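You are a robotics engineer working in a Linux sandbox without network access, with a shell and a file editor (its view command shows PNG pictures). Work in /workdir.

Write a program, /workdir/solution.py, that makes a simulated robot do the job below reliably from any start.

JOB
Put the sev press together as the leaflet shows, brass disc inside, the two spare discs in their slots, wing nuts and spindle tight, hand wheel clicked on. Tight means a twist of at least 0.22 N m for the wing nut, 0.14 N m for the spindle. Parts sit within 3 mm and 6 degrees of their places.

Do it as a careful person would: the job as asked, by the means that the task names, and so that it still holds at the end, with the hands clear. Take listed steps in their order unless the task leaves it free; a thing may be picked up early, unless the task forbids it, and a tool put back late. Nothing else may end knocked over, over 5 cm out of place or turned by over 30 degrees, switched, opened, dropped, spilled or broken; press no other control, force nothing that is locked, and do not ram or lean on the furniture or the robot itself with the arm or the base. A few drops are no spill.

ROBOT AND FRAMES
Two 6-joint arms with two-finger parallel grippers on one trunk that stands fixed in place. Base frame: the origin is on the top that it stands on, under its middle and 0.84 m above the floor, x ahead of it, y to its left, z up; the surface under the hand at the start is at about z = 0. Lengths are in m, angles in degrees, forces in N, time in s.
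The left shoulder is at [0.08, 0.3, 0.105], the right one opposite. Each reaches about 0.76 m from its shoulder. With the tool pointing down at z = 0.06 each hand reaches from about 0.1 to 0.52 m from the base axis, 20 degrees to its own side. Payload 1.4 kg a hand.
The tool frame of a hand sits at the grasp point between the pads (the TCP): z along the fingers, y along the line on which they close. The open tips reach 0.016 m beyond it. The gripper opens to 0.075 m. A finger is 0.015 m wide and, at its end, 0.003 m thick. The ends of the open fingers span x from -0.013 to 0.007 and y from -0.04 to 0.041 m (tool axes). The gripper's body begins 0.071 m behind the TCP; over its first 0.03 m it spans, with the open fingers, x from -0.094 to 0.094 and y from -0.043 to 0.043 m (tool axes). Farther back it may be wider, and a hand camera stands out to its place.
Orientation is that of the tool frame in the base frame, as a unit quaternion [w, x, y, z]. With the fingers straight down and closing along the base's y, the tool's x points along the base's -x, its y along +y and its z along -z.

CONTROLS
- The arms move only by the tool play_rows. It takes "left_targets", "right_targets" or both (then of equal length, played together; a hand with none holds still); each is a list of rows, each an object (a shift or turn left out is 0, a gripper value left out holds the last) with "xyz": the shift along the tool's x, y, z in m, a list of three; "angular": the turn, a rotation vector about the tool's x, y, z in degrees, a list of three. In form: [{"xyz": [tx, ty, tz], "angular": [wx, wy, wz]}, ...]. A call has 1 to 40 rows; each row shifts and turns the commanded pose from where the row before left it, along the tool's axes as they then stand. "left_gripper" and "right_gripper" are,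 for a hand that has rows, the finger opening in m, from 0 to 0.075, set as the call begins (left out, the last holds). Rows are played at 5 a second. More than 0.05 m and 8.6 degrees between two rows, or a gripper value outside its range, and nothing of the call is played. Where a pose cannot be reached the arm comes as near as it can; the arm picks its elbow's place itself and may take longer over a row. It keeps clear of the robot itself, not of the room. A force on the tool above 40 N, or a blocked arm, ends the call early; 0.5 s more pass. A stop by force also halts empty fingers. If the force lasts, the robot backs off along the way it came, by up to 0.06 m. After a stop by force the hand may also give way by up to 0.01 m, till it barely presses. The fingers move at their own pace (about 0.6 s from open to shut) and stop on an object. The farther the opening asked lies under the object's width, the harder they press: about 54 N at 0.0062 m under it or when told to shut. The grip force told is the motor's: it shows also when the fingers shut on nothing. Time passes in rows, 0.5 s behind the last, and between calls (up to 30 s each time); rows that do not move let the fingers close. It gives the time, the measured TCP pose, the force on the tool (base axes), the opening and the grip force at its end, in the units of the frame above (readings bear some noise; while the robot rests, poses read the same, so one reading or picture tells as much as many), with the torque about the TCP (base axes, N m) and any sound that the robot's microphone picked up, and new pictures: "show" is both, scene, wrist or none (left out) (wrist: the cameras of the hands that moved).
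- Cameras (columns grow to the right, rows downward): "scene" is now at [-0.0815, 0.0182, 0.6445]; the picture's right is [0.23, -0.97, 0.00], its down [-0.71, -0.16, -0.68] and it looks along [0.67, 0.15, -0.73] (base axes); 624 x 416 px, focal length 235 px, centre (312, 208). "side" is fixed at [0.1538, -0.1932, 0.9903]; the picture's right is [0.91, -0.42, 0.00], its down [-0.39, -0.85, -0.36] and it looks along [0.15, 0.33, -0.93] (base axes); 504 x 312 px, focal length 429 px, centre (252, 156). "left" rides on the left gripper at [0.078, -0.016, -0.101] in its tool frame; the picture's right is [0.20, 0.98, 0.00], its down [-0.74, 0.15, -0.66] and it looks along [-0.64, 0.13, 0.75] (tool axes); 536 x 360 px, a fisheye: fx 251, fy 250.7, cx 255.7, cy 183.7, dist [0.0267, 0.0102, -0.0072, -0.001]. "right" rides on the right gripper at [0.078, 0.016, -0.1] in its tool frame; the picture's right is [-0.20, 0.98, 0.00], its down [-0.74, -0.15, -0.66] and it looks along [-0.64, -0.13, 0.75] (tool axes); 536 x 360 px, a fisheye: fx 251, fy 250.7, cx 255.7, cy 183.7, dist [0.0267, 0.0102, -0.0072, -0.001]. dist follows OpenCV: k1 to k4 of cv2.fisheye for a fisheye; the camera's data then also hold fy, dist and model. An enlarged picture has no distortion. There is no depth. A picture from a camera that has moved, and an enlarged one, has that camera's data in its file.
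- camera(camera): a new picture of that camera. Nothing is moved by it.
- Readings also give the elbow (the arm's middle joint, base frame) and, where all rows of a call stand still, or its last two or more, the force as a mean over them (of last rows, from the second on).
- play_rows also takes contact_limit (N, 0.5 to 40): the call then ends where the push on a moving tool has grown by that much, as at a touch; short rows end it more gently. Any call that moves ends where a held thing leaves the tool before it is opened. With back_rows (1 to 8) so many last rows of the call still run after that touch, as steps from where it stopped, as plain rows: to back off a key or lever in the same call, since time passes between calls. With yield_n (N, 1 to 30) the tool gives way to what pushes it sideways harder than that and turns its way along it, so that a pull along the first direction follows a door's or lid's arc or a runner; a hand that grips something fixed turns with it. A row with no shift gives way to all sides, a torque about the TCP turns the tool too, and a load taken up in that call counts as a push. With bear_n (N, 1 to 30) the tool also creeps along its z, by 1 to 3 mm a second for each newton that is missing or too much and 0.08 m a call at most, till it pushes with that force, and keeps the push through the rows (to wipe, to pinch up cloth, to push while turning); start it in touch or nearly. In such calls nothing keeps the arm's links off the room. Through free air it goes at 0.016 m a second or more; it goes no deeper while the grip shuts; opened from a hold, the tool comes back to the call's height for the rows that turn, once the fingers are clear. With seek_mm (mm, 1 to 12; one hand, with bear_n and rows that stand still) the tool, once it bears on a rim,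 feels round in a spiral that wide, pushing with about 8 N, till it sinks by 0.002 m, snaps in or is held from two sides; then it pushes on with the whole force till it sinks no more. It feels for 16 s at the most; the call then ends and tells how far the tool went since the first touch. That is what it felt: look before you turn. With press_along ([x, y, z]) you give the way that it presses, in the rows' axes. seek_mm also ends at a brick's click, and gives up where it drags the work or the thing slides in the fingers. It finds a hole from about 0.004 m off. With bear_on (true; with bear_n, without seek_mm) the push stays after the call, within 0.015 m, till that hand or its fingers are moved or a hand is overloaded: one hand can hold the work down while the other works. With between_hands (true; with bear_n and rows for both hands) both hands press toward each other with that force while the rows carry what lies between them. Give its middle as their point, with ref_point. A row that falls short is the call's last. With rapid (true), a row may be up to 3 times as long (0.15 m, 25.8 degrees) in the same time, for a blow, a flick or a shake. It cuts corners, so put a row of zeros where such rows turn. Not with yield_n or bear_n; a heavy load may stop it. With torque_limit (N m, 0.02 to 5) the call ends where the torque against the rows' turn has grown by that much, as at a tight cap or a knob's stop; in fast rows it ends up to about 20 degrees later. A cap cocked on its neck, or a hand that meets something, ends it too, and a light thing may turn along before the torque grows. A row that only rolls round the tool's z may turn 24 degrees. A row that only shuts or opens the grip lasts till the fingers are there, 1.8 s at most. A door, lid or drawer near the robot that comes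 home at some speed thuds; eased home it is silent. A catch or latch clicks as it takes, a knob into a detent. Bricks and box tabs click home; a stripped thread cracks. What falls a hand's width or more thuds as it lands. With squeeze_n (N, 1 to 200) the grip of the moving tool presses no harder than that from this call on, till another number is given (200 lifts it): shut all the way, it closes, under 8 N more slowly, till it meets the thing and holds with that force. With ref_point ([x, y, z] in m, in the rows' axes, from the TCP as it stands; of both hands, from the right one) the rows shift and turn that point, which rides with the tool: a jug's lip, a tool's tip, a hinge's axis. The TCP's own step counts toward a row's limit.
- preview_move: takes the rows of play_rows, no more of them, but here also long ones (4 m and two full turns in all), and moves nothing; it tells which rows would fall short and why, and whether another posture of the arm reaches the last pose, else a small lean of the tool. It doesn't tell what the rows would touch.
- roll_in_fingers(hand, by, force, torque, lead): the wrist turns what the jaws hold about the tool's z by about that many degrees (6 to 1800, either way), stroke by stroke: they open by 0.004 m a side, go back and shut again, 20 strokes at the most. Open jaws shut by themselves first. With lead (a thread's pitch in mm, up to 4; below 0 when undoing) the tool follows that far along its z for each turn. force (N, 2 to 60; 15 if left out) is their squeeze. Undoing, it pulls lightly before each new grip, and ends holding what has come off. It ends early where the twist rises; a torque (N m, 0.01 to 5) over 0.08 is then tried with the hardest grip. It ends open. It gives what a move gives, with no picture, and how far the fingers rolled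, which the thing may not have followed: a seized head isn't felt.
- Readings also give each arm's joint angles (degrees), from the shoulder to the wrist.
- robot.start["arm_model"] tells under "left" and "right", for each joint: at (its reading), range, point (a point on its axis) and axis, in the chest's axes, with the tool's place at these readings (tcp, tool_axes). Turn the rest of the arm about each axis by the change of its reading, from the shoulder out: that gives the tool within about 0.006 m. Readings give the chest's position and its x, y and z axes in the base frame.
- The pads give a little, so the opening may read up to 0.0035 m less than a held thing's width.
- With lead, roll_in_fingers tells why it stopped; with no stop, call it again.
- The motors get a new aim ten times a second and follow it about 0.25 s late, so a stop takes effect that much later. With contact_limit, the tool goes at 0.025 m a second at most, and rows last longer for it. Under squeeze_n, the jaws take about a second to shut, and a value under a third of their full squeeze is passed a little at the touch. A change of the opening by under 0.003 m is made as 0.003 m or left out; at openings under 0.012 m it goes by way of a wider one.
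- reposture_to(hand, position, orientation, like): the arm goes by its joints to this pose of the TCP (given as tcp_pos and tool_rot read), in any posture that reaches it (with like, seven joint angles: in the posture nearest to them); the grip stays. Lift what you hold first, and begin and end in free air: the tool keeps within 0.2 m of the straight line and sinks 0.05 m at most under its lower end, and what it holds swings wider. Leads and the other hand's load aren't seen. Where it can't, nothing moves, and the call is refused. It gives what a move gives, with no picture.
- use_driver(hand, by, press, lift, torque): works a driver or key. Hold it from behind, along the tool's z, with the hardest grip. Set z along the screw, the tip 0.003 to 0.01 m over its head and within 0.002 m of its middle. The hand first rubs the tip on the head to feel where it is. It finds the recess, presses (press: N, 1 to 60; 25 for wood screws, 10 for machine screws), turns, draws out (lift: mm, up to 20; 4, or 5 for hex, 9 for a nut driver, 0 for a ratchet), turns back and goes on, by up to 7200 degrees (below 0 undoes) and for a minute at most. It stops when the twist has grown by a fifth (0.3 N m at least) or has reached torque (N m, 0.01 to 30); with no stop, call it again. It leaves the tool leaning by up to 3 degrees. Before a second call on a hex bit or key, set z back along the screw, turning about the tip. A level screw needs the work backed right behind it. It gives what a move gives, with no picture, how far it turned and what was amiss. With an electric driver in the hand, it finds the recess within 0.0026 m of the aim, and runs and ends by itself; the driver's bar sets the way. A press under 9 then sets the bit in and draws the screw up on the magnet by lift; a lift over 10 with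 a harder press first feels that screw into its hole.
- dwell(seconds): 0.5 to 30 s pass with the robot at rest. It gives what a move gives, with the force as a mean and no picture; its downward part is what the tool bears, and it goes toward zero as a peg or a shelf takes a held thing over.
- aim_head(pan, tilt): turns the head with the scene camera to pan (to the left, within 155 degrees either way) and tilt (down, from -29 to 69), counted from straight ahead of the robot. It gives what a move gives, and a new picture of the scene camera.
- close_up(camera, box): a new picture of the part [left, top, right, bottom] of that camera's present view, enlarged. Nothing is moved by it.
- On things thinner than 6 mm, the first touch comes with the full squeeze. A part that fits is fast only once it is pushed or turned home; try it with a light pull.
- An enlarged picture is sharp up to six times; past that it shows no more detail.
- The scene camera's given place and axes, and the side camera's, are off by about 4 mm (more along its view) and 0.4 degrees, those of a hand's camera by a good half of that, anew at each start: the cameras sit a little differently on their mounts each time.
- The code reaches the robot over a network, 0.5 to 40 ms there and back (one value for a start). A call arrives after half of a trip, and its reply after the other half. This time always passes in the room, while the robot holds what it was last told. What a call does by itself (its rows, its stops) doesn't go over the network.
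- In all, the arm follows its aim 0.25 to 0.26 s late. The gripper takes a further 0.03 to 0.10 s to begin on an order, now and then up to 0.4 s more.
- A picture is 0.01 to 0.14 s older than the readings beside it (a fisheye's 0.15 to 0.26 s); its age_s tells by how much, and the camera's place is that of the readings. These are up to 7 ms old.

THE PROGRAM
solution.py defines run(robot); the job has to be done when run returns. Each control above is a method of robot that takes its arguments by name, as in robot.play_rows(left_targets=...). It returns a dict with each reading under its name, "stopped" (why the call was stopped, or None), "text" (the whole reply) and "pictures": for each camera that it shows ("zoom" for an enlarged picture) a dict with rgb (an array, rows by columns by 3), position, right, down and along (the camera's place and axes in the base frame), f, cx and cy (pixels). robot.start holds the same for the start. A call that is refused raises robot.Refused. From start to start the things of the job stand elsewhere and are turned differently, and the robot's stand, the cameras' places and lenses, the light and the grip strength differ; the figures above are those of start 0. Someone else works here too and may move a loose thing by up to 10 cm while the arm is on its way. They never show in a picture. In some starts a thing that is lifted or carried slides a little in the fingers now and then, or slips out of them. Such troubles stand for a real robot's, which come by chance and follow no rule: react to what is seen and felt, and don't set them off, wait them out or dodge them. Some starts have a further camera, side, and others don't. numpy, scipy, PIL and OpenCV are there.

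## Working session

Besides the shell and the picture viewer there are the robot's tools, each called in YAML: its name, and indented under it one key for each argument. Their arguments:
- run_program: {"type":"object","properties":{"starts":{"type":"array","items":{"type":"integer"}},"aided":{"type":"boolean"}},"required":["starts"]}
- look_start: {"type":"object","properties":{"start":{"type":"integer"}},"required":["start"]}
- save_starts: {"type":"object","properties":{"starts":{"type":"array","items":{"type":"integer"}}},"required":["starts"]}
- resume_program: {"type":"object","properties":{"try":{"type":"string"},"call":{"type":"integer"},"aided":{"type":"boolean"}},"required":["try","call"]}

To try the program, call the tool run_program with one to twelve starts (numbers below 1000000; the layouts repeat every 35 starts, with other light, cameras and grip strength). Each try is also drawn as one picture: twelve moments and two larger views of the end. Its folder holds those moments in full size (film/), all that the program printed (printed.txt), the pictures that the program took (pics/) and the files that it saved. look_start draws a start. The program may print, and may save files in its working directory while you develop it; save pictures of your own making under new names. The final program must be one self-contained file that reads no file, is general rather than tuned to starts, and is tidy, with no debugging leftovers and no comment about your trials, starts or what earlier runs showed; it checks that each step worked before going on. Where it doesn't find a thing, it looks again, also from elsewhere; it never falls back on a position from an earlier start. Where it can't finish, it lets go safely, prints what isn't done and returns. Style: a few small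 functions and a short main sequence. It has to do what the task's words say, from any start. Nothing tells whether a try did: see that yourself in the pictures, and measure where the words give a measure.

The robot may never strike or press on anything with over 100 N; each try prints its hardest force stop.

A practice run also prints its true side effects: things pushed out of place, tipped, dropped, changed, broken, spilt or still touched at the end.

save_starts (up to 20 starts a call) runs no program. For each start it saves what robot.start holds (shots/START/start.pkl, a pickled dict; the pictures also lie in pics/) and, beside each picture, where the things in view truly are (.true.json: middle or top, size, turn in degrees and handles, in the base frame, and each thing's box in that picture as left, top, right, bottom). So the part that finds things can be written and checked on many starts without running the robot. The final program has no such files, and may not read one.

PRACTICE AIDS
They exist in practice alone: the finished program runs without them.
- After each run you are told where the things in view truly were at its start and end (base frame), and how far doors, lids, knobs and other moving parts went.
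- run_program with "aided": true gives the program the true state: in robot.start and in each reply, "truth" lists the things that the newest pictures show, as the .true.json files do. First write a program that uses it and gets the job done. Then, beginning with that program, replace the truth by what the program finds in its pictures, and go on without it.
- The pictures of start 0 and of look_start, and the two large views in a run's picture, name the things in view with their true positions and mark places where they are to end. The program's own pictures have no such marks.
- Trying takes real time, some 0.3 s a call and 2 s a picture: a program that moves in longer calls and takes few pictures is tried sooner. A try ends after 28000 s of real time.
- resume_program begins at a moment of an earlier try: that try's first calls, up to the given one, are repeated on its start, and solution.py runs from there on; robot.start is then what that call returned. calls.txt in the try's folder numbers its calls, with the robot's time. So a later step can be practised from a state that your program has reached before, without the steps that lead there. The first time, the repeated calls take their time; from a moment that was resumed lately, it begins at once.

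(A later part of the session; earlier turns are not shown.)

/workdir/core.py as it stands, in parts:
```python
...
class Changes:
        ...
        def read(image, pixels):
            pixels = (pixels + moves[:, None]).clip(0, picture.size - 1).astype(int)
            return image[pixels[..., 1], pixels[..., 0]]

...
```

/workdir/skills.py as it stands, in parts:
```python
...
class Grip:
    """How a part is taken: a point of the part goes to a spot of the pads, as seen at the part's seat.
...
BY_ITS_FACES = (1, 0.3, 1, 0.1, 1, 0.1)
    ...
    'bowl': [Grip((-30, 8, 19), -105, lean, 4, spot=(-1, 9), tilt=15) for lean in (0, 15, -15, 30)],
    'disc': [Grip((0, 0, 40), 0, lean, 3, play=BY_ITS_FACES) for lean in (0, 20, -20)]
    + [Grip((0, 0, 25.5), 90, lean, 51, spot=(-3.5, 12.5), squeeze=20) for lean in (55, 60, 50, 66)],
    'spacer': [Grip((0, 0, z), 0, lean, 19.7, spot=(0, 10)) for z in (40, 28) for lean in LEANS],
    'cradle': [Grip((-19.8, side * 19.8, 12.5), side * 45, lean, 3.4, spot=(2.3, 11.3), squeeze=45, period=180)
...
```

```bash
cd /workdir && sed -n 270,362p skills.py; cat dbg.py; cat build.py; cat judge.py
```

```text
def grasp(hand, name, grip, same, seat=None):
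    scene, opening, hand.seat = hand.scene, min(grip.width + 16, 75), seat
    scene.doubt(name, STANDING)
    hand.travel(above(scene.pose(name) @ same @ grip.tool, 45), opening)
    see(hand, name)
    hand.move(above(scene.pose(name) @ same @ grip.tool, 12), step=12, rest=1)
    see(hand, name)
    hand.approach(scene.pose(name) @ same @ grip.tool, [grip.spot], 0.7, 0.7)
    hand.play([], width=0, rest=4, squeeze_n=grip.squeeze)
    if not 0.5 * grip.width < hand.width < grip.width + 2.5:
        hand.play([], width=opening, rest=2)
        if not in_holder(scene, name):
            hand.lost.add(name)
        raise Trouble(f'the fingers have missed the {name}')
    hand.held, hand.grip, hand.taken_at = name, grip, scene.pose(name) @ same
    meant = inv(grip.tool) @ grip.axes
    off = inv(hand.pose @ meant) @ hand.taken_at @ grip.axes
    held = meant @ frame(off[:3, 3] * (1, 0, 1), turn_of(off) * grip.play[3:]) @ inv(grip.axes)
    scene.put(name, 'tool', held, grip.play * (0.4, 0.3, 0.4, 0.7, 1.5, 1) * (1 if grip is grip_of(name) else 3), grip.axes)
    hand.look(spot_on(scene, name))


def release(hand, parent):
    """Stops pressing, opens the fingers a little and draws them up."""
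    scene, name = hand.scene, hand.held
    hand.move(hand.pose, touching=True)
    scene.put(name, parent, inv(scene.pose(parent)) @ scene.pose(name), MOVED)
    hand.held = None
    hand.play([], width=hand.grip.width + 8, rest=2, touching=True)
    hand.move(above(hand.pose, 25), step=8, rest=1)


def set_down(hand, place):
    scene, name = hand.scene, hand.held
    hand.travel(raised(place @ inv(scene.local[name]), 45))
    hand.look(spot_on(scene, name))
    for height in (28, 14, 1):
        hand.approach(raised(place @ inv(scene.local[name]), height), [scene.local[name][:3, 3]])
    hand.move(raised(hand.pose, -3), touching=True)
    release(hand, 'mat')
    scene.put(name, 'mat', inv(scene.pose('mat')) @ place, MOVED)


def free_places(scene, name):
    """Poses of a part, lying as it does but turned about the upright, on free ground of the mat."""
    ground, chance = Obstacles(scene, 0, 20, without=[name]), np.random.default_rng(0)
    surface, middle = cloud(scene.shape[name]), (scene.pose(name) @ middle_of(kind_of(name)))[:3, 3]
    for _ in range(600):
        spot = apply(scene.pose('mat'), (chance.uniform(-140, 0), chance.uniform(-80, 280), 0))
        pose = frame(spot, (0, 0, chance.uniform(0, 360))) @ frame(-middle) @ scene.pose(name)
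        pose = raised(pose, MAT_TOP - apply(pose, surface)[:, 2].min())
        if ground.clear(apply(pose, surface)):
            yield pose


def lay_aside(hand, name):
    """Moves a part that lies awkwardly to a place from which it can be taken to its seat."""
    trial = deepcopy(hand.scene)
    grips = list(free_grips(trial, name, SPARE_GRIPS[kind_of(name)]))[:4]
    for place in islice(free_places(hand.scene, name), 60 * bool(grips)):
        trial.put(name, 'mat', inv(trial.pose('mat')) @ place, STANDING)
        for grip, same in grips:
            room = Obstacles(trial, min(grip.width + 16, 75), 5, without=[name])
            if room.allows([above(place @ same @ grip.tool, height) for height in (0, 45)]):
                if not choose_grip(trial, name):
                    break
                grasp(hand, name, grip, same)
                hand.move(raised(hand.pose, 45), step=12)
                return set_down(hand, place @ same)
    raise Trouble(f'no room to take the {name}')


def take(hand, name):
    if not choose_grip(hand.scene, name):
        lay_aside(hand, name)
        locate(hand, name)
    choice = choose_grip(hand.scene, name)
    if not choice:
        raise Trouble(f'no room to take the {name}')
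    grasp(hand, name, *choice)


# ------------------------------------------------------------------- placing

class Seat:
    """Where a part ends on the base. Heights of its foot: clear of all, where it starts in, where it is let go.

    A part that would tip in its seat is nudged against the wall toward which it leans.
    """

    def __init__(self, x, y, z, clear, entry, release, yaw=0, tilt=0, keys=((0, 0, 0),), nudge=(0, 0)):
# development helpers: overlays, truth comparison, saving state
import pickle, time, sys, os
import hand as H
import skills as K
from skills import *
from mont import mont
np.set_printoptions(precision=2,suppress=True,linewidth=200)
N=[0]; T0=time.time(); CUR=[None]
def overlay(scene,pic,names=None):
    im=pic.data['rgb'][...,::-1].copy(); im=cv2.convertScaleAbs(im,alpha=max(1,95/im.mean()))
    view=inv(scene.pose('camera'))
    for n,(P,_) in scene.visible_edges(pic,names or list(k for k in scene.shape if k!='fingers'),5).items():
        for u,v in (pic.project(apply(view@scene.pose(n),P))-.5).round().astype(int): im[v,u]=(255,0,255)
    return im
def rel(scene,name,to='base'):
    E=inv(scene.pose(to))@scene.pose(name); return np.r_[E[:3,3],turn_of(E)]
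def vec(E): return np.r_[E[:3,3],turn_of(E)]
def state(hand,skip=('before',)):
    return pickle.dumps({k:v for k,v in vars(hand).items() if k not in('robot','seen','reply',*skip)})
def log(*a): print(*a,file=open('trace.txt','a'))
def fmt(v,n=1): return '['+' '.join(f'{x:.{n}f}' for x in v)+']'
_look=Hand.look; _play=Hand.play
def look(self,*a,**k):
    before=state(self); p0=self.pose; f=_look(self,*a,**k); N[0]+=1; os.makedirs('ov',exist_ok=True); S=self.scene; n=CUR[0]
    pickle.dump(dict(before=before,pics=[p.data for p in self.seen],kw=k),open(f'ov/{N[0]:03d}.pkl','wb'))
    who=sys._getframe(1).f_code.co_name; who=sys._getframe(2).f_code.co_name if who in('see','look_at_seat','fit_at','seated') else who
    print(f"look {N[0]} {who} t={self.reply['time']:.0f} d={vec(inv(p0)@self.pose)}",' '.join(f'{n[:3]+n[-2:]}:{v*100:.0f}' for n,v in sorted(f.items())),file=open('looks.txt','a'))
    if n: log(f"   look {N[0]} {who} {n} fit {f.get(n,0):.2f} base {f.get('base',0):.2f} at {fmt(rel(S,n))}", f"inhand {fmt(np.r_[apply(S.local[n],K.grip_of(n).point)-K.grip_of(n).spot,turn_of(S.local[n]@K.grip_of(n).tool)])}" if S.parent[n]=='tool' else '')
    return f
def play(self,poses,width=None,rest=0,**k):
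    st='RAISED'
    try: st=_play(self,poses,width,rest,**k)
    finally:
        S=self.scene; r=self.reply; n=self.held or 'tool'
        who=sys._getframe(1).f_code.co_name; who=sys._getframe(2).f_code.co_name if who in('move','swing') else who
        log(f"#{self.robot.n} t{r['time']:.0f} {who} n{len(poses)} {n} {fmt(rel(S,n))} miss {fmt((self.pose-poses[-1])[:3,3]) if len(poses) else ''} w{self.width:.1f}/{r['left_grip_force']:.0f} F{fmt(r['left_wrist_force'])} Tz{r['left_wrist_torque'][2]}",(st or '')[:60],r['stopped'] if st=='RAISED' else '',r.get('heard',''))
    if st and 'torque grew' not in st: print('STOP',self.robot.n,st[:90])
    return st
class Proxy:
    def __init__(s,r,n=0): s.r=r; s.n=n; s.truth=None; s.start=r.start; s.Refused=r.Refused
    def __getattr__(s,k):
        def f(**a):
            s.n+=1; r=getattr(s.r,k)(**a)
            if r.get('truth') and k=='camera': s.truth=r['truth']
            return r
        return f
def checkpoint(h,name):
    CUR[0]=name.replace('rel_',''); pickle.dump((h.robot.n,N[0],state(h,())),open(f'ck_{name}.pkl','wb')); log('=====',name,h.robot.n,f'real {time.time()-T0:.0f}')
def restore(robot,path):
    n,N[0],st=pickle.load(open(path,'rb')); h=Hand.__new__(Hand); h.lost=set(); h.before={}; vars(h).update(pickle.loads(st)); h.robot=Proxy(robot,n); h.reply=robot.start
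    for k in HOLDERS: h.scene.shape[k]=SHAPES[HOLDERS[k][0]]
    return h
_persist=K.persist
def persist(h,name):
    checkpoint(h,name); _persist(h,name); line=f"{name} #{h.robot.n} t{h.reply['time']:.0f} {fmt(rel(h.scene,name))} {h.fits.get(name,0):.2f}"; log('DONE',line)
    if h.robot.truth: log('TRUTH',[(t['name'],t['centre'],t['foot_top_z'],t['tilt']) for t in h.robot.truth if t.get('tilt')])
_release=K.release
def release(h,parent):
    if h.held=='piston': checkpoint(h,'rel_piston')
    _release(h,parent)
def install():
    K.release=release; Hand.look=look; Hand.play=play; K.persist=persist
def go(robot,FROM=None,FIRST='bowl',LAST='wheel'):
    install()
    if not FROM and LAST=='wheel': return K.run(Proxy(robot))
    if FROM: h=restore(robot,f'/workdir/runs/{FROM}/ck_{FIRST}.pkl')
    else: h=Hand(Proxy(robot)); find_kit(h); gauge_camera(h); survey(h)
    L=list(SEATS)
    try:
        for n in L[L.index(FIRST):L.index(LAST)+1]: persist(h,n)
    except Trouble as t: return print('FAILED',n,t)
    checkpoint(h,L[min(L.index(LAST)+1,14)])
import re,sys
core=open('core.py').read()
rest=[re.sub(r'^from \w+ import \*\n','',open(f).read(),flags=re.M).strip('\n') for f in ('hand.py','skills.py')]
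text=core.rstrip('\n')+'\n\n\n'+'\n\n\n'.join(rest)+'\n'
open(sys.argv[1] if len(sys.argv)>1 else 'solution.py','w').write(text)
print(len(text.splitlines()),'lines')
# summary of a batch from its folders
import sys,glob,re
for d in sorted(glob.glob(f'runs/{sys.argv[1]}_*')):
    print(d,open(d+'/printed.txt').read().replace('\n',' | ')[:400])
```

```bash
cd /workdir && python - <<'E'
s=open('skills.py').read()
old="""    'disc': [Grip((0, 0, 40), 0, lean, 3, play=BY_ITS_FACES) for lean in (0, 20, -20)]
    + [Grip((0, 0, 25.5), 90, lean, 51, spot=(-3.5, 12.5), squeeze=20) for lean in (55, 60, 50, 66)],
"""
new="""    'disc': [Grip((0, 0, 40), 0, lean, 3, play=BY_ITS_FACES) for lean in (0, 20, -20)],
"""
assert old in s
open('skills.py','w').write(s.replace(old,new))
E
cp core.py old/core_v8.py; cp hand.py old/hand_v8.py; cp skills.py old/skills_v8.py; cat solution.py; python -c "import skills"
```

```text
import sys; sys.path.insert(0,'/workdir')
def run(robot):
    import dbg; dbg.go(robot)
```

run_program:
  starts: [48,49,50,51,52,53,54,55,56,57]

```text
start 48: the program ran to its end; ended at 1162 s after 921 calls; force stops 0; side effects: none; picture: runs/040_start48/film.png
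truly, at the start (base frame, m): press base middle [0.337, 0.175, 0.092], turned -90.0 degrees; catch bowl middle [0.228, 0.471, 0.021], turned -90.0 degrees; black spacer middle [0.313, 0.475, 0.033], turned -90.0 degrees; black spacer middle [0.312, 0.42, 0.033], turned -90.0 degrees; disc cradle middle [0.462, 0.409, 0.026], turned -90.0 degrees; brass sev disc middle [0.385, 0.479, 0.018], turned -90.0 degrees; steel star disc middle [0.388, 0.309, 0.033], turned 180.0 degrees; copper ribbon disc middle [0.388, 0.349, 0.033], turned 179.0 degrees; red sealing ring middle [0.384, 0.409, 0.018], turned -90.0 degrees; brass barrel middle [0.227, 0.371, 0.043], turned -90.0 degrees; piston middle [0.219, 0.294, 0.035], turned -90.0 degrees; top bridge middle [0.46, 0.179, 0.025], turned -90.0 degrees; wing nut middle [0.218, 0.151, 0.018], turned 0.0 degrees; wing nut middle [0.217, 0.101, 0.018], turned 0.0 degrees; spindle middle [0.312, 0.36, 0.039], turned -90.0 degrees; black hand wheel middle [0.218, 0.218, 0.02], turned -90.0 degrees
truly, at the end (base frame, m): press base middle [0.337, 0.173, 0.092], turned -91.0 degrees; catch bowl middle [0.345, 0.174, 0.035], turned 129.0 degrees; black spacer middle [0.346, 0.235, 0.047], turned 169.0 degrees; black spacer middle [0.344, 0.111, 0.047], turned -121.0 degrees; disc cradle middle [0.345, 0.173, 0.081], turned -91.0 degrees; brass sev disc middle [0.345, 0.174, 0.079], turned 98.0 degrees; steel star disc middle [0.296, 0.205, 0.048], turned 89.0 degrees; copper ribbon disc middle [0.295, 0.141, 0.048], turned 89.0 degrees; red sealing ring middle [0.345, 0.174, 0.083], turned -90.0 degrees; brass barrel middle [0.345, 0.173, 0.119], turned -121.0 degrees; top bridge middle [0.345, 0.173, 0.164], turned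 -91.0 degrees; wing nut middle [0.346, 0.235, 0.173], turned -26.0 degrees; wing nut middle [0.344, 0.111, 0.173], turned -46.0 degrees; spindle middle [0.345, 0.173, 0.173], turned -91.0 degrees; black hand wheel middle [0.345, 0.173, 0.203], turned -136.0 degrees; steel cashew bowl middle [0.27, -0.355, 0.02], turned -90.0 degrees
The press is put together.

start 49: the program ran to its end; ended at 1139 s after 948 calls; force stops 0; side effects: none; picture: runs/040_start49/film.png
truly, at the start (base frame, m): press base middle [0.358, 0.175, 0.092], turned -87.0 degrees; catch bowl middle [0.232, 0.464, 0.021], turned -87.0 degrees; black spacer middle [0.317, 0.473, 0.033], turned -87.0 degrees; black spacer middle [0.319, 0.418, 0.033], turned -87.0 degrees; disc cradle middle [0.47, 0.415, 0.026], turned -87.0 degrees; brass sev disc middle [0.388, 0.481, 0.018], turned -87.0 degrees; steel star disc middle [0.401, 0.312, 0.033], turned -177.0 degrees; copper ribbon disc middle [0.399, 0.352, 0.033], turned -177.0 degrees; red sealing ring middle [0.392, 0.412, 0.018], turned -87.0 degrees; brass barrel middle [0.237, 0.364, 0.043], turned -87.0 degrees; piston middle [0.234, 0.287, 0.035], turned -87.0 degrees; top bridge middle [0.481, 0.186, 0.025], turned -87.0 degrees; wing nut middle [0.241, 0.144, 0.018], turned 3.0 degrees; wing nut middle [0.243, 0.094, 0.018], turned 3.0 degrees; spindle middle [0.322, 0.358, 0.039], turned -87.0 degrees; black hand wheel middle [0.237, 0.211, 0.02], turned -87.0 degrees
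truly, at the end (base frame, m): press base middle [0.358, 0.174, 0.092], turned -88.0 degrees; catch bowl middle [0.368, 0.174, 0.035], turned 132.0 degrees; black spacer middle [0.364, 0.236, 0.047], turned -135.0 degrees; black spacer middle [0.369, 0.111, 0.047], turned -121.0 degrees; disc cradle middle [0.366, 0.174, 0.081], turned -88.0 degrees; brass sev disc middle [0.366, 0.174, 0.079], turned 104.0 degrees; steel star disc middle [0.316, 0.202, 0.048], turned 92.0 degrees; copper ribbon disc middle [0.319, 0.138, 0.047], turned 92.0 degrees; red sealing ring middle [0.366, 0.174, 0.083], turned -85.0 degrees; brass barrel middle [0.366, 0.174, 0.119], turned -127.0 degrees; piston middle [0.366, 0.175, 0.108], turned -140.0 degrees; top bridge middle [0.366, 0.175, 0.164], turned -88.0 degrees; wing nut middle [0.364, 0.236, 0.173], turned -29.0 degrees; wing nut middle [0.369, 0.112, 0.173], turned -44.0 degrees; spindle middle [0.366, 0.175, 0.173], turned -88.0 degrees; black hand wheel middle [0.366, 0.175, 0.203], turned -133.0 degrees
The press is put together.

start 50: the program ran to its end; ended at 1214 s after 969 calls; force stops 0; side effects: none; picture: runs/040_start50/film.png
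truly, at the start (base frame, m): press base middle [0.348, 0.189, 0.092], turned -91.0 degrees; catch bowl middle [0.24, 0.485, 0.021], turned -91.0 degrees; black spacer middle [0.325, 0.489, 0.033], turned -91.0 degrees; black spacer middle [0.324, 0.434, 0.033], turned -91.0 degrees; disc cradle middle [0.474, 0.423, 0.026], turned -91.0 degrees; brass sev disc middle [0.397, 0.494, 0.018], turned -91.0 degrees; steel star disc middle [0.4, 0.324, 0.033], turned 179.0 degrees; copper ribbon disc middle [0.4, 0.364, 0.033], turned 179.0 degrees; red sealing ring middle [0.396, 0.424, 0.018], turned -91.0 degrees; brass barrel middle [0.239, 0.385, 0.043], turned -91.0 degrees; piston middle [0.231, 0.308, 0.035], turned -91.0 degrees; top bridge middle [0.472, 0.193, 0.025], turned -91.0 degrees; wing nut middle [0.229, 0.165, 0.018], turned -1.0 degrees; wing nut middle [0.229, 0.115, 0.018], turned -1.0 degrees; spindle middle [0.323, 0.374, 0.039], turned -91.0 degrees; black hand wheel middle [0.23, 0.232, 0.02], turned -91.0 degrees
truly, at the end (base frame, m): press base middle [0.348, 0.188, 0.092], turned -91.0 degrees; catch bowl middle [0.357, 0.187, 0.035], turned 127.0 degrees; black spacer middle [0.357, 0.249, 0.047], turned 169.0 degrees; black spacer middle [0.355, 0.125, 0.047], turned -121.0 degrees; disc cradle middle [0.357, 0.188, 0.081], turned -91.0 degrees; brass sev disc middle [0.358, 0.188, 0.079], turned 100.0 degrees; steel star disc middle [0.308, 0.219, 0.048], turned 89.0 degrees; copper ribbon disc middle [0.306, 0.155, 0.048], turned 89.0 degrees; red sealing ring middle [0.357, 0.189, 0.083], turned -89.0 degrees; brass barrel middle [0.356, 0.188, 0.119], turned -131.0 degrees; piston middle [0.357, 0.188, 0.108], turned -161.0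 degrees; top bridge middle [0.357, 0.188, 0.164], turned -91.0 degrees; wing nut middle [0.357, 0.25, 0.173], turned -25.0 degrees; wing nut middle [0.355, 0.126, 0.173], turned -45.0 degrees; spindle middle [0.357, 0.188, 0.173], turned -91.0 degrees; black hand wheel middle [0.357, 0.188, 0.203], turned -136.0 degrees
The press is put together.

start 51: the program ran to its end; ended at 1181 s after 932 calls; force stops 0; side effects: none; picture: runs/040_start51/film.png
truly, at the start (base frame, m): press base middle [0.351, 0.187, 0.092], turned -89.0 degrees; catch bowl middle [0.234, 0.48, 0.021], turned -89.0 degrees; black spacer middle [0.319, 0.486, 0.033], turned -89.0 degrees; black spacer middle [0.32, 0.431, 0.033], turned -89.0 degrees; disc cradle middle [0.47, 0.423, 0.026], turned -89.0 degrees; brass sev disc middle [0.391, 0.492, 0.018], turned -89.0 degrees; steel star disc middle [0.399, 0.322, 0.033], turned -179.0 degrees; copper ribbon disc middle [0.398, 0.362, 0.033], turned -179.0 degrees; red sealing ring middle [0.392, 0.422, 0.018], turned -89.0 degrees; brass barrel middle [0.236, 0.38, 0.043], turned -89.0 degrees; piston middle [0.23, 0.303, 0.035], turned -89.0 degrees; top bridge middle [0.474, 0.194, 0.025], turned -89.0 degrees; wing nut middle [0.232, 0.16, 0.018], turned 1.0 degrees; wing nut middle [0.233, 0.11, 0.018], turned 1.0 degrees; spindle middle [0.321, 0.371, 0.039], turned -89.0 degrees; black hand wheel middle [0.231, 0.227, 0.02], turned -89.0 degrees
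truly, at the end (base frame, m): press base middle [0.351, 0.185, 0.092], turned -90.0 degrees; catch bowl middle [0.36, 0.186, 0.035], turned 130.0 degrees; black spacer middle [0.358, 0.247, 0.047], turned 178.0 degrees; black spacer middle [0.36, 0.123, 0.047], turned -120.0 degrees; disc cradle middle [0.358, 0.185, 0.081], turned -90.0 degrees; brass sev disc middle [0.357, 0.186, 0.079], turned 99.0 degrees; steel star disc middle [0.309, 0.216, 0.048], turned 90.0 degrees; copper ribbon disc middle [0.31, 0.153, 0.048], turned 90.0 degrees; brass barrel middle [0.358, 0.185, 0.119], turned -129.0 degrees; piston middle [0.358, 0.186, 0.108], turned -160.0 degrees; top bridge middle [0.359, 0.185, 0.164], turned -90.0 degrees; wing nut middle [0.358, 0.247, 0.173], turned -20.0 degrees; wing nut middle [0.359, 0.123, 0.173], turned -45.0 degrees; spindle middle [0.359, 0.185, 0.173], turned -90.0 degrees; black hand wheel middle [0.359, 0.185, 0.203], turned -134.0 degrees; steel cashew bowl middle [0.27, -0.355, 0.02], turned -90.0 degrees
The press is put together.

start 52: the program ran to its end; ended at 1190 s after 963 calls; force stops 0; side effects: none; picture: runs/040_start52/film.png
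truly, at the start (base frame, m): press base middle [0.36, 0.132, 0.092], turned -87.0 degrees; catch bowl middle [0.231, 0.42, 0.021], turned -87.0 degrees; black spacer middle [0.316, 0.43, 0.033], turned -87.0 degrees; black spacer middle [0.319, 0.375, 0.033], turned -87.0 degrees; disc cradle middle [0.47, 0.373, 0.026], turned -87.0 degrees; brass sev disc middle [0.388, 0.439, 0.018], turned -87.0 degrees; steel star disc middle [0.402, 0.269, 0.033], turned -177.0 degrees; copper ribbon disc middle [0.4, 0.309, 0.033], turned -177.0 degrees; red sealing ring middle [0.392, 0.369, 0.018], turned -87.0 degrees; brass barrel middle [0.237, 0.32, 0.043], turned -87.0 degrees; piston middle [0.235, 0.243, 0.035], turned -87.0 degrees; top bridge middle [0.483, 0.144, 0.025], turned -87.0 degrees; wing nut middle [0.243, 0.1, 0.018], turned 3.0 degrees; wing nut middle [0.245, 0.05, 0.018], turned 3.0 degrees; spindle middle [0.323, 0.315, 0.039], turned -87.0 degrees; black hand wheel middle [0.239, 0.167, 0.02], turned -87.0 degrees
truly, at the end (base frame, m): press base middle [0.36, 0.131, 0.092], turned -87.0 degrees; catch bowl middle [0.368, 0.133, 0.035], turned 132.0 degrees; black spacer middle [0.364, 0.193, 0.047], turned -178.0 degrees; black spacer middle [0.372, 0.069, 0.047], turned -118.0 degrees; disc cradle middle [0.367, 0.131, 0.081], turned -87.0 degrees; brass sev disc middle [0.367, 0.132, 0.079], turned 103.0 degrees; steel star disc middle [0.317, 0.16, 0.048], turned 92.0 degrees; copper ribbon disc middle [0.321, 0.096, 0.048], turned 93.0 degrees; brass barrel middle [0.366, 0.131, 0.119], turned -146.0 degrees; piston middle [0.367, 0.132, 0.108], turned -127.0 degrees; top bridge middle [0.367, 0.13, 0.164], turned -87.0 degrees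; wing nut middle [0.365, 0.193, 0.173], turned -23.0 degrees; wing nut middle [0.371, 0.069, 0.173], turned -35.0 degrees; spindle middle [0.367, 0.13, 0.173], turned -88.0 degrees; black hand wheel middle [0.367, 0.13, 0.203], turned -132.0 degrees; steel raisin bowl middle [0.26, -0.295, 0.02], turned -90.0 degrees
The press is put together.

start 53: the program ran to its end; ended at 1118 s after 902 calls; force stops 0; side effects: none; picture: runs/040_start53/film.png
truly, at the start (base frame, m): press base middle [0.344, 0.135, 0.092], turned -88.0 degrees; catch bowl middle [0.224, 0.427, 0.021], turned -88.0 degrees; black spacer middle [0.309, 0.435, 0.033], turned -88.0 degrees; black spacer middle [0.31, 0.38, 0.033], turned -88.0 degrees; disc cradle middle [0.46, 0.374, 0.026], turned -88.0 degrees; brass sev disc middle [0.38, 0.442, 0.018], turned -88.0 degrees; steel star disc middle [0.39, 0.272, 0.033], turned -178.0 degrees; copper ribbon disc middle [0.389, 0.312, 0.033], turned -178.0 degrees; red sealing ring middle [0.382, 0.372, 0.018], turned -88.0 degrees; brass barrel middle [0.227, 0.327, 0.043], turned -88.0 degrees; piston middle [0.222, 0.25, 0.035], turned -88.0 degrees; top bridge middle [0.467, 0.144, 0.025], turned -88.0 degrees; wing nut middle [0.226, 0.107, 0.018], turned 2.0 degrees; wing nut middle [0.227, 0.057, 0.018], turned 2.0 degrees; spindle middle [0.312, 0.32, 0.039], turned -88.0 degrees; black hand wheel middle [0.224, 0.174, 0.02], turned -88.0 degrees
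truly, at the end (base frame, m): press base middle [0.343, 0.134, 0.092], turned -89.0 degrees; catch bowl middle [0.353, 0.134, 0.035], turned 131.0 degrees; black spacer middle [0.351, 0.196, 0.047], turned -139.0 degrees; black spacer middle [0.353, 0.073, 0.047], turned -117.0 degrees; disc cradle middle [0.352, 0.135, 0.081], turned -89.0 degrees; brass sev disc middle [0.352, 0.135, 0.079], turned 98.0 degrees; steel star disc middle [0.302, 0.166, 0.048], turned 91.0 degrees; copper ribbon disc middle [0.303, 0.101, 0.048], turned 91.0 degrees; red sealing ring middle [0.351, 0.135, 0.083], turned -87.0 degrees; brass barrel middle [0.351, 0.136, 0.119], turned -100.0 degrees; piston middle [0.351, 0.135, 0.108], turned -139.0 degrees; top bridge middle [0.352, 0.135, 0.164], turned -89.0 degrees; wing nut middle [0.35, 0.196, 0.173], turned -25.0 degrees; wing nut middle [0.353, 0.072, 0.173], turned -45.0 degrees; spindle middle [0.352, 0.135, 0.173], turned -89.0 degrees; black hand wheel middle [0.352, 0.135, 0.203], turned -134.0 degrees
The press is put together.

start 54: the program ran to its end; ended at 1177 s after 935 calls; force stops 0; side effects: none; picture: runs/040_start54/film.png
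truly, at the start (base frame, m): press base middle [0.341, 0.06, 0.092], turned -89.0 degrees; catch bowl middle [0.224, 0.353, 0.021], turned -89.0 degrees; black spacer middle [0.309, 0.36, 0.033], turned -89.0 degrees; black spacer middle [0.31, 0.305, 0.033], turned -89.0 degrees; disc cradle middle [0.46, 0.297, 0.026], turned -89.0 degrees; brass sev disc middle [0.381, 0.366, 0.018], turned -89.0 degrees; steel star disc middle [0.389, 0.196, 0.033], turned -179.0 degrees; copper ribbon disc middle [0.388, 0.236, 0.033], turned -179.0 degrees; red sealing ring middle [0.382, 0.296, 0.018], turned -89.0 degrees; brass barrel middle [0.226, 0.253, 0.043], turned -89.0 degrees; piston middle [0.22, 0.176, 0.035], turned -89.0 degrees; top bridge middle [0.464, 0.067, 0.025], turned -89.0 degrees; wing nut middle [0.223, 0.033, 0.018], turned 1.0 degrees; wing nut middle [0.223, -0.017, 0.018], turned 1.0 degrees; spindle middle [0.311, 0.245, 0.039], turned -89.0 degrees; black hand wheel middle [0.221, 0.1, 0.02], turned -89.0 degrees
truly, at the end (base frame, m): press base middle [0.34, 0.059, 0.092], turned -89.0 degrees; catch bowl middle [0.349, 0.06, 0.035], turned 131.0 degrees; black spacer middle [0.348, 0.12, 0.047], turned -128.0 degrees; black spacer middle [0.349, -0.004, 0.047], turned -113.0 degrees; disc cradle middle [0.348, 0.059, 0.081], turned -90.0 degrees; brass sev disc middle [0.347, 0.058, 0.079], turned 101.0 degrees; steel star disc middle [0.299, 0.088, 0.047], turned 90.0 degrees; copper ribbon disc middle [0.3, 0.024, 0.047], turned 91.0 degrees; red sealing ring middle [0.348, 0.059, 0.083], turned -88.0 degrees; brass barrel middle [0.349, 0.059, 0.119], turned -130.0 degrees; piston middle [0.347, 0.06, 0.108], turned -158.0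 degrees; top bridge middle [0.349, 0.058, 0.164], turned -89.0 degrees; wing nut middle [0.348, 0.121, 0.173], turned -22.0 degrees; wing nut middle [0.349, -0.003, 0.173], turned -44.0 degrees; spindle middle [0.349, 0.058, 0.173], turned -90.0 degrees; black hand wheel middle [0.349, 0.058, 0.203], turned -135.0 degrees
The press is put together.

start 55: the program ran to its end; ended at 1170 s after 977 calls; force stops 0; side effects: none; picture: runs/040_start55/film.png
truly, at the start (base frame, m): press base middle [0.369, 0.171, 0.092], turned -88.0 degrees; catch bowl middle [0.248, 0.463, 0.021], turned -88.0 degrees; black spacer middle [0.333, 0.47, 0.033], turned -88.0 degrees; black spacer middle [0.335, 0.415, 0.033], turned -88.0 degrees; disc cradle middle [0.485, 0.409, 0.026], turned -88.0 degrees; brass sev disc middle [0.405, 0.477, 0.018], turned -88.0 degrees; steel star disc middle [0.415, 0.307, 0.033], turned -178.0 degrees; copper ribbon disc middle [0.414, 0.347, 0.033], turned -178.0 degrees; red sealing ring middle [0.407, 0.407, 0.018], turned -88.0 degrees; brass barrel middle [0.251, 0.363, 0.043], turned -88.0 degrees; piston middle [0.247, 0.285, 0.035], turned -88.0 degrees; top bridge middle [0.492, 0.18, 0.025], turned -88.0 degrees; wing nut middle [0.251, 0.142, 0.018], turned 2.0 degrees; wing nut middle [0.252, 0.093, 0.018], turned 2.0 degrees; spindle middle [0.337, 0.355, 0.039], turned -88.0 degrees; black hand wheel middle [0.249, 0.209, 0.02], turned -88.0 degrees
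truly, at the end (base frame, m): press base middle [0.369, 0.17, 0.092], turned -89.0 degrees; catch bowl middle [0.379, 0.171, 0.035], turned 132.0 degrees; black spacer middle [0.375, 0.232, 0.047], turned 172.0 degrees; black spacer middle [0.378, 0.108, 0.047], turned -125.0 degrees; disc cradle middle [0.376, 0.17, 0.081], turned -89.0 degrees; brass sev disc middle [0.377, 0.17, 0.079], turned 102.0 degrees; steel star disc middle [0.327, 0.2, 0.048], turned 91.0 degrees; copper ribbon disc middle [0.329, 0.135, 0.047], turned 91.0 degrees; red sealing ring middle [0.377, 0.17, 0.083], turned -87.0 degrees; brass barrel middle [0.376, 0.169, 0.119], turned -129.0 degrees; top bridge middle [0.377, 0.17, 0.164], turned -88.0 degrees; wing nut middle [0.375, 0.232, 0.173], turned -24.0 degrees; wing nut middle [0.378, 0.108, 0.173], turned -45.0 degrees; spindle middle [0.377, 0.17, 0.173], turned -89.0 degrees; black hand wheel middle [0.377, 0.17, 0.203], turned -133.0 degrees; steel cashew bowl middle [0.27, -0.355, 0.02], turned -90.0 degrees
The press is put together.

start 56: the program ran to its end; ended at 1179 s after 1004 calls; force stops 0; side effects: none; picture: runs/040_start56/film.png
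truly, at the start (base frame, m): press base middle [0.356, 0.11, 0.092], turned -92.0 degrees; catch bowl middle [0.257, 0.409, 0.021], turned -92.0 degrees; black spacer middle [0.342, 0.41, 0.033], turned -92.0 degrees; black spacer middle [0.34, 0.356, 0.033], turned -92.0 degrees; disc cradle middle [0.489, 0.339, 0.026], turned -92.0 degrees; brass sev disc middle [0.414, 0.412, 0.018], turned -92.0 degrees; steel star disc middle [0.412, 0.242, 0.033], turned 177.0 degrees; copper ribbon disc middle [0.414, 0.282, 0.033], turned 177.0 degrees; red sealing ring middle [0.411, 0.342, 0.018], turned -92.0 degrees; brass barrel middle [0.253, 0.309, 0.043], turned -92.0 degrees; piston middle [0.242, 0.233, 0.035], turned -92.0 degrees; top bridge middle [0.479, 0.109, 0.025], turned -92.0 degrees; wing nut middle [0.236, 0.09, 0.018], turned -2.0 degrees; wing nut middle [0.234, 0.04, 0.018], turned -2.0 degrees; spindle middle [0.337, 0.296, 0.039], turned -92.0 degrees; black hand wheel middle [0.239, 0.157, 0.02], turned -92.0 degrees
truly, at the end (base frame, m): press base middle [0.356, 0.108, 0.092], turned -93.0 degrees; catch bowl middle [0.364, 0.109, 0.035], turned 127.0 degrees; black spacer middle [0.367, 0.17, 0.047], turned -135.0 degrees; black spacer middle [0.36, 0.046, 0.047], turned -131.0 degrees; disc cradle middle [0.364, 0.108, 0.081], turned -93.0 degrees; brass sev disc middle [0.364, 0.109, 0.079], turned 98.0 degrees; steel star disc middle [0.316, 0.141, 0.048], turned 87.0 degrees; copper ribbon disc middle [0.313, 0.08, 0.048], turned 87.0 degrees; red sealing ring middle [0.365, 0.108, 0.083], turned -89.0 degrees; brass barrel middle [0.363, 0.108, 0.119], turned -144.0 degrees; piston middle [0.364, 0.109, 0.108], turned -134.0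 degrees; top bridge middle [0.365, 0.108, 0.164], turned -93.0 degrees; wing nut middle [0.367, 0.17, 0.173], turned -31.0 degrees; wing nut middle [0.36, 0.046, 0.173], turned -51.0 degrees; spindle middle [0.365, 0.108, 0.173], turned -93.0 degrees; black hand wheel middle [0.365, 0.108, 0.203], turned -138.0 degrees
The press is put together.

start 57: the program ran to its end; ended at 1149 s after 919 calls; force stops 0; side effects: none; picture: runs/040_start57/film.png
truly, at the start (base frame, m): press base middle [0.366, 0.158, 0.092], turned -88.0 degrees; catch bowl middle [0.244, 0.449, 0.021], turned -88.0 degrees; black spacer middle [0.329, 0.457, 0.033], turned -88.0 degrees; black spacer middle [0.331, 0.402, 0.033], turned -88.0 degrees; disc cradle middle [0.481, 0.397, 0.026], turned -88.0 degrees; brass sev disc middle [0.401, 0.465, 0.018], turned -88.0 degrees; steel star disc middle [0.412, 0.295, 0.033], turned -178.0 degrees; copper ribbon disc middle [0.41, 0.335, 0.033], turned -178.0 degrees; red sealing ring middle [0.403, 0.395, 0.018], turned -88.0 degrees; brass barrel middle [0.248, 0.35, 0.043], turned -88.0 degrees; piston middle [0.243, 0.272, 0.035], turned -88.0 degrees; top bridge middle [0.489, 0.168, 0.025], turned -88.0 degrees; wing nut middle [0.248, 0.129, 0.018], turned 2.0 degrees; wing nut middle [0.25, 0.079, 0.018], turned 2.0 degrees; spindle middle [0.333, 0.342, 0.039], turned -88.0 degrees; black hand wheel middle [0.246, 0.196, 0.02], turned -88.0 degrees
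truly, at the end (base frame, m): press base middle [0.366, 0.157, 0.092], turned -89.0 degrees; catch bowl middle [0.376, 0.157, 0.035], turned 133.0 degrees; black spacer middle [0.373, 0.219, 0.047], turned -129.0 degrees; black spacer middle [0.376, 0.095, 0.047], turned -120.0 degrees; disc cradle middle [0.374, 0.157, 0.081], turned -88.0 degrees; brass sev disc middle [0.374, 0.158, 0.079], turned 102.0 degrees; steel star disc middle [0.324, 0.186, 0.048], turned 92.0 degrees; copper ribbon disc middle [0.326, 0.123, 0.048], turned 91.0 degrees; brass barrel middle [0.373, 0.157, 0.119], turned -108.0 degrees; piston middle [0.374, 0.158, 0.108], turned -149.0 degrees; top bridge middle [0.374, 0.157, 0.164], turned -88.0 degrees; wing nut middle [0.372, 0.219, 0.173], turned -25.0 degrees; wing nut middle [0.375, 0.095, 0.173], turned -40.0 degrees; spindle middle [0.374, 0.157, 0.173], turned -89.0 degrees; black hand wheel middle [0.374, 0.157, 0.203], turned -133.0 degrees; steel cashew bowl middle [0.27, -0.355, 0.02], turned -90.0 degrees
The press is put together.
```

```bash
cd /workdir && python judge.py 040; for d in runs/040_*; do echo == $d; ls $d | tr '\n' ' ' | cut -c1-200; echo; grep -c press_in $d/trace.txt; grep -E "RAISED|crack|thud" $d/trace.txt | cut -c1-200 | head -8; grep DONE $d/trace.txt | grep -E "disc|piston|ring|nut|spindle|wheel" | cut -c1-100; done
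```

```text
runs/040_start48 The press is put together. | 
runs/040_start49 The press is put together. | 
runs/040_start50 The press is put together. | 
runs/040_start51 The press is put together. | 
runs/040_start52 The press is put together. | 
runs/040_start53 The press is put together. | 
runs/040_start54 The press is put together. | 
runs/040_start55 The press is put together. | 
runs/040_start56 The press is put together. | 
runs/040_start57 The press is put together. | 
== runs/040_start48
calls.txt ck_barrel.pkl ck_bowl.pkl ck_brass disc.pkl ck_bridge.pkl ck_cradle.pkl ck_first nut.pkl ck_first spacer.pkl ck_piston.pkl ck_rel_piston.pkl ck_ribbon disc.pkl ck_ring.pkl ck_second nut.pkl 

17
DONE star disc #82 t71 [-49.2 31.6 22.3 0.3 0.3 -90.4] 0.88
DONE ribbon disc #118 t102 [-49.1 -32.5 22.2 0.4 0.4 -90.4] 0.90
DONE brass disc #273 t252 [0.3 0.5 77.4 0.4 -0.4 -0.0] 0.94
DONE ring #312 t285 [0.2 0.9 80.8 -0.1 -0.2 -0.2] 0.82
DONE piston #390 t349 [0.0 0.6 80.5 -1.1 0.1 0.0] 0.95
DONE first nut #576 t630 [-0.0 62.1 163.2 -0.1 0.0 -25.6] 0.70
DONE second nut #731 t879 [0.0 -61.9 163.2 -0.1 0.2 -45.3] 0.73
DONE spindle #879 t1119 [-0.0 0.1 143.8 -0.1 0.3 126.4] 0.71
DONE wheel #919 t1159 [0.2 0.3 191.3 -0.1 -0.2 -0.0] 0.71
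== runs/040_start49
calls.txt ck_barrel.pkl ck_bowl.pkl ck_brass disc.pkl ck_bridge.pkl ck_cradle.pkl ck_first nut.pkl ck_first spacer.pkl ck_piston.pkl ck_rel_piston.pkl ck_ribbon disc.pkl ck_ring.pkl ck_second nut.pkl 

14
DONE star disc #86 t73 [-49.5 31.9 22.3 -0.1 0.3 -89.7] 0.75
DONE ribbon disc #129 t108 [-49.9 -31.2 22.1 -1.5 0.1 -89.2] 0.70
DONE brass disc #284 t248 [-0.4 0.1 77.6 0.2 -0.3 0.1] 0.95
DONE ring #326 t282 [-0.4 0.5 80.8 0.1 -0.1 0.1] 0.82
DONE piston #397 t338 [-0.3 0.5 80.4 -0.9 -0.5 0.0] 0.90
DONE first nut #588 t617 [-0.0 62.0 163.2 -0.1 0.1 -32.0] 0.70
DONE second nut #748 t861 [-0.0 -62.0 163.3 -0.0 0.1 -46.8] 0.73
DONE spindle #905 t1098 [-0.1 0.1 143.7 -0.4 0.3 92.3] 0.71
DONE wheel #946 t1137 [0.1 0.6 191.1 -0.1 -0.2 -0.6] 0.69
== runs/040_start50
calls.txt ck_barrel.pkl ck_bowl.pkl ck_brass disc.pkl ck_bridge.pkl ck_cradle.pkl ck_first nut.pkl ck_first spacer.pkl ck_piston.pkl ck_rel_piston.pkl ck_ribbon disc.pkl ck_ring.pkl ck_second nut.pkl 

17
DONE star disc #82 t70 [-49.6 33.1 22.1 -1.5 -0.4 -89.0] 0.72
DONE ribbon disc #123 t104 [-48.9 -32.6 22.0 0.6 0.5 -90.0] 0.87
DONE brass disc #279 t254 [1.2 0.1 77.6 -0.0 -0.3 0.0] 0.67
DONE ring #321 t288 [0.1 1.2 80.8 -0.0 -0.1 -0.1] 0.86
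DONE piston #402 t356 [0.2 0.5 80.6 -1.0 0.3 0.0] 0.94
DONE first nut #600 t647 [-0.0 62.0 163.1 -0.1 -0.0 -24.1] 0.70
DONE second nut #766 t898 [-0.0 -62.0 163.0 -0.0 0.2 -44.0] 0.72
DONE spindle #923 t1169 [0.0 -0.0 143.8 0.1 0.1 -14.6] 0.70
DONE wheel #967 t1211 [0.4 0.2 191.0 -0.2 -0.1 -0.5] 0.69
== runs/040_start51
calls.txt ck_barrel.pkl ck_bowl.pkl ck_brass disc.pkl ck_bridge.pkl ck_cradle.pkl ck_first nut.pkl ck_first spacer.pkl ck_piston.pkl ck_rel_piston.pkl ck_ribbon disc.pkl ck_ring.pkl ck_second nut.pkl 

17
DONE star disc #85 t73 [-49.6 33.2 22.1 -1.7 -0.3 -89.0] 0.77
DONE ribbon disc #126 t106 [-48.9 -31.8 22.2 -0.3 -0.0 -90.4] 0.86
DONE brass disc #291 t264 [-0.8 0.4 77.5 0.6 0.1 0.0] 0.65
DONE ring #328 t295 [-0.3 0.6 80.9 0.0 -0.3 -0.4] 0.78
DONE piston #400 t352 [-0.1 0.2 80.5 -0.4 -0.2 0.0] 0.95
DONE first nut #594 t640 [-0.0 62.0 163.4 -0.1 -0.0 -20.3] 0.68
DONE second nut #737 t873 [0.0 -62.0 163.6 -0.1 0.1 -45.4] 0.70
DONE spindle #888 t1139 [-0.0 0.0 143.7 0.0 0.2 149.4] 0.69
DONE wheel #930 t1178 [0.1 -0.0 191.0 -0.4 0.0 0.1] 0.66
== runs/040_start52
calls.txt ck_barrel.pkl ck_bowl.pkl ck_brass disc.pkl ck_bridge.pkl ck_cradle.pkl ck_first nut.pkl ck_first spacer.pkl ck_piston.pkl ck_rel_piston.pkl ck_ribbon disc.pkl ck_ring.pkl ck_second nut.pkl 

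16
DONE star disc #80 t70 [-49.4 33.1 22.1 -1.4 -0.3 -89.0] 0.69
DONE ribbon disc #119 t103 [-49.0 -32.5 22.3 0.4 0.5 -90.3] 0.87
DONE brass disc #274 t252 [0.4 0.3 77.5 0.2 -0.4 -0.0] 0.87
DONE ring #317 t288 [0.0 0.8 81.0 0.0 -0.0 -0.0] 0.82
DONE piston #391 t348 [-0.3 0.4 80.4 -0.8 -0.6 -0.0] 0.94
DONE first nut #577 t636 [-0.0 62.0 163.7 0.0 0.1 154.2] 0.69
DONE second nut #748 t892 [0.0 -62.0 163.7 -0.1 0.0 -37.3] 0.74
DONE spindle #917 t1143 [0.0 -0.1 143.5 0.1 -0.3 175.3] 0.71
DONE wheel #961 t1187 [-0.1 -0.3 191.2 -0.4 -0.3 -0.3] 0.68
== runs/040_start53
calls.txt ck_barrel.pkl ck_bowl.pkl ck_brass disc.pkl ck_bridge.pkl ck_cradle.pkl ck_first nut.pkl ck_first spacer.pkl ck_piston.pkl ck_rel_piston.pkl ck_ribbon disc.pkl ck_ring.pkl ck_second nut.pkl 

15
DONE star disc #89 t72 [-49.1 33.1 22.3 -0.9 -0.6 -90.1] 0.80
DONE ribbon disc #130 t106 [-49.2 -33.2 22.3 0.8 0.9 -90.5] 0.84
DONE brass disc #280 t242 [1.0 -0.1 77.6 -0.2 -0.4 -0.0] 0.75
DONE ring #319 t274 [0.2 0.2 80.7 0.0 -0.1 -0.1] 0.83
DONE piston #393 t336 [-0.1 0.3 80.5 -0.7 -0.3 0.0] 0.89
DONE first nut #571 t606 [-0.0 62.0 163.2 -0.1 0.0 -26.5] 0.67
DONE second nut #715 t838 [0.0 -62.0 163.5 -0.0 0.1 -45.8] 0.73
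DONE spindle #858 t1075 [0.0 -0.0 143.9 0.0 0.2 31.2] 0.72
DONE wheel #900 t1115 [0.6 0.0 191.1 -0.3 0.0 -0.1] 0.64
== runs/040_start54
calls.txt ck_barrel.pkl ck_bowl.pkl ck_brass disc.pkl ck_bridge.pkl ck_cradle.pkl ck_first nut.pkl ck_first spacer.pkl ck_piston.pkl ck_rel_piston.pkl ck_ribbon disc.pkl ck_ring.pkl ck_second nut.pkl 

16
DONE star disc #88 t78 [-49.5 31.4 22.4 -0.1 0.9 -90.1] 0.72
DONE ribbon disc #126 t110 [-49.1 -33.2 22.3 0.8 0.9 -90.1] 0.85
DONE brass disc #290 t266 [-0.3 -0.2 77.7 -0.1 -0.1 0.0] 0.53
DONE ring #329 t299 [-0.3 0.7 81.0 0.1 -0.0 0.2] 0.80
DONE piston #403 t366 [-0.4 0.4 80.4 -0.8 -0.8 -0.0] 0.86
DONE first nut #597 t646 [0.0 62.0 163.3 -0.0 0.1 -23.0] 0.70
DONE second nut #750 t888 [0.0 -61.9 163.5 -0.1 0.1 -44.2] 0.75
DONE spindle #892 t1133 [0.0 -0.1 143.8 0.3 0.3 -0.5] 0.69
DONE wheel #933 t1174 [0.3 -0.1 191.2 -0.1 -0.1 -0.3] 0.64
== runs/040_start55
calls.txt ck_barrel.pkl ck_bowl.pkl ck_brass disc.pkl ck_bridge.pkl ck_cradle.pkl ck_first nut.pkl ck_first spacer.pkl ck_piston.pkl ck_rel_piston.pkl ck_ribbon disc.pkl ck_ring.pkl ck_second nut.pkl 

21
DONE star disc #80 t68 [-49.8 33.0 22.2 -1.6 -0.0 -89.5] 0.68
DONE ribbon disc #123 t104 [-49.0 -33.2 22.2 0.8 1.0 -90.1] 0.89
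DONE brass disc #287 t251 [0.0 -0.2 77.6 -0.2 -0.1 -0.0] 0.94
DONE ring #327 t284 [-0.2 -0.1 80.8 -0.1 -0.2 -0.1] 0.78
DONE piston #426 t372 [-0.3 0.2 80.5 -0.4 -0.7 0.0] 0.88
DONE first nut #610 t642 [0.0 62.0 163.3 -0.1 0.1 -25.6] 0.67
DONE second nut #756 t868 [-0.0 -62.0 163.4 -0.1 0.1 -46.5] 0.70
DONE spindle #932 t1126 [0.0 0.0 143.6 -0.1 0.1 1.3] 0.71
DONE wheel #975 t1167 [0.1 0.0 191.0 -0.2 -0.0 0.1] 0.70
== runs/040_start56
calls.txt ck_barrel.pkl ck_bowl.pkl ck_brass disc.pkl ck_bridge.pkl ck_cradle.pkl ck_first nut.pkl ck_first spacer.pkl ck_piston.pkl ck_rel_piston.pkl ck_ribbon disc.pkl ck_ring.pkl ck_second nut.pkl 

17
DONE star disc #83 t68 [-49.8 32.9 22.2 -1.6 0.3 -89.3] 0.70
DONE ribbon disc #120 t99 [-48.9 -30.9 22.2 -0.9 -0.7 -90.3] 0.87
DONE brass disc #288 t248 [-0.3 0.1 77.6 0.1 -0.2 -0.1] 0.98
DONE ring #331 t282 [-1.5 -0.2 79.8 -0.9 1.3 -0.2] 0.51
DONE piston #415 t350 [0.0 0.4 80.5 -1.0 0.1 0.0] 0.83
DONE first nut #613 t630 [-0.0 62.1 162.9 -0.1 0.0 -28.1] 0.76
DONE second nut #788 t886 [-0.0 -61.9 163.0 -0.1 0.0 -48.6] 0.75
DONE spindle #954 t1132 [0.0 -0.0 143.7 0.1 0.2 57.5] 0.73
DONE wheel #1002 t1176 [0.4 0.2 191.2 0.0 -0.1 0.4] 0.74
== runs/040_start57
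calls.txt ck_barrel.pkl ck_bowl.pkl ck_brass disc.pkl ck_bridge.pkl ck_cradle.pkl ck_first nut.pkl ck_first spacer.pkl ck_piston.pkl ck_rel_piston.pkl ck_ribbon disc.pkl ck_ring.pkl ck_second nut.pkl 

15
DONE star disc #89 t76 [-49.4 32.9 22.0 -1.1 -0.3 -88.5] 0.69
DONE ribbon disc #128 t109 [-49.3 -33.0 22.4 0.4 1.0 -90.3] 0.85
DONE brass disc #280 t253 [-0.2 -0.1 77.6 -0.1 -0.1 -0.0] 0.60
DONE ring #321 t287 [-0.1 0.6 80.9 0.0 -0.1 0.1] 0.88
DONE piston #397 t349 [-0.0 0.2 80.6 -0.4 -0.1 -0.0] 0.98
DONE first nut #584 t621 [-0.0 62.0 163.3 -0.2 -0.1 -26.7] 0.72
DONE second nut #728 t854 [-0.0 -62.0 163.4 -0.1 -0.0 -42.2] 0.74
DONE spindle #873 t1104 [0.0 -0.1 143.7 0.3 0.2 -5.0] 0.71
DONE wheel #917 t1146 [0.1 -0.3 191.1 -0.2 -0.0 0.3] 0.73
```

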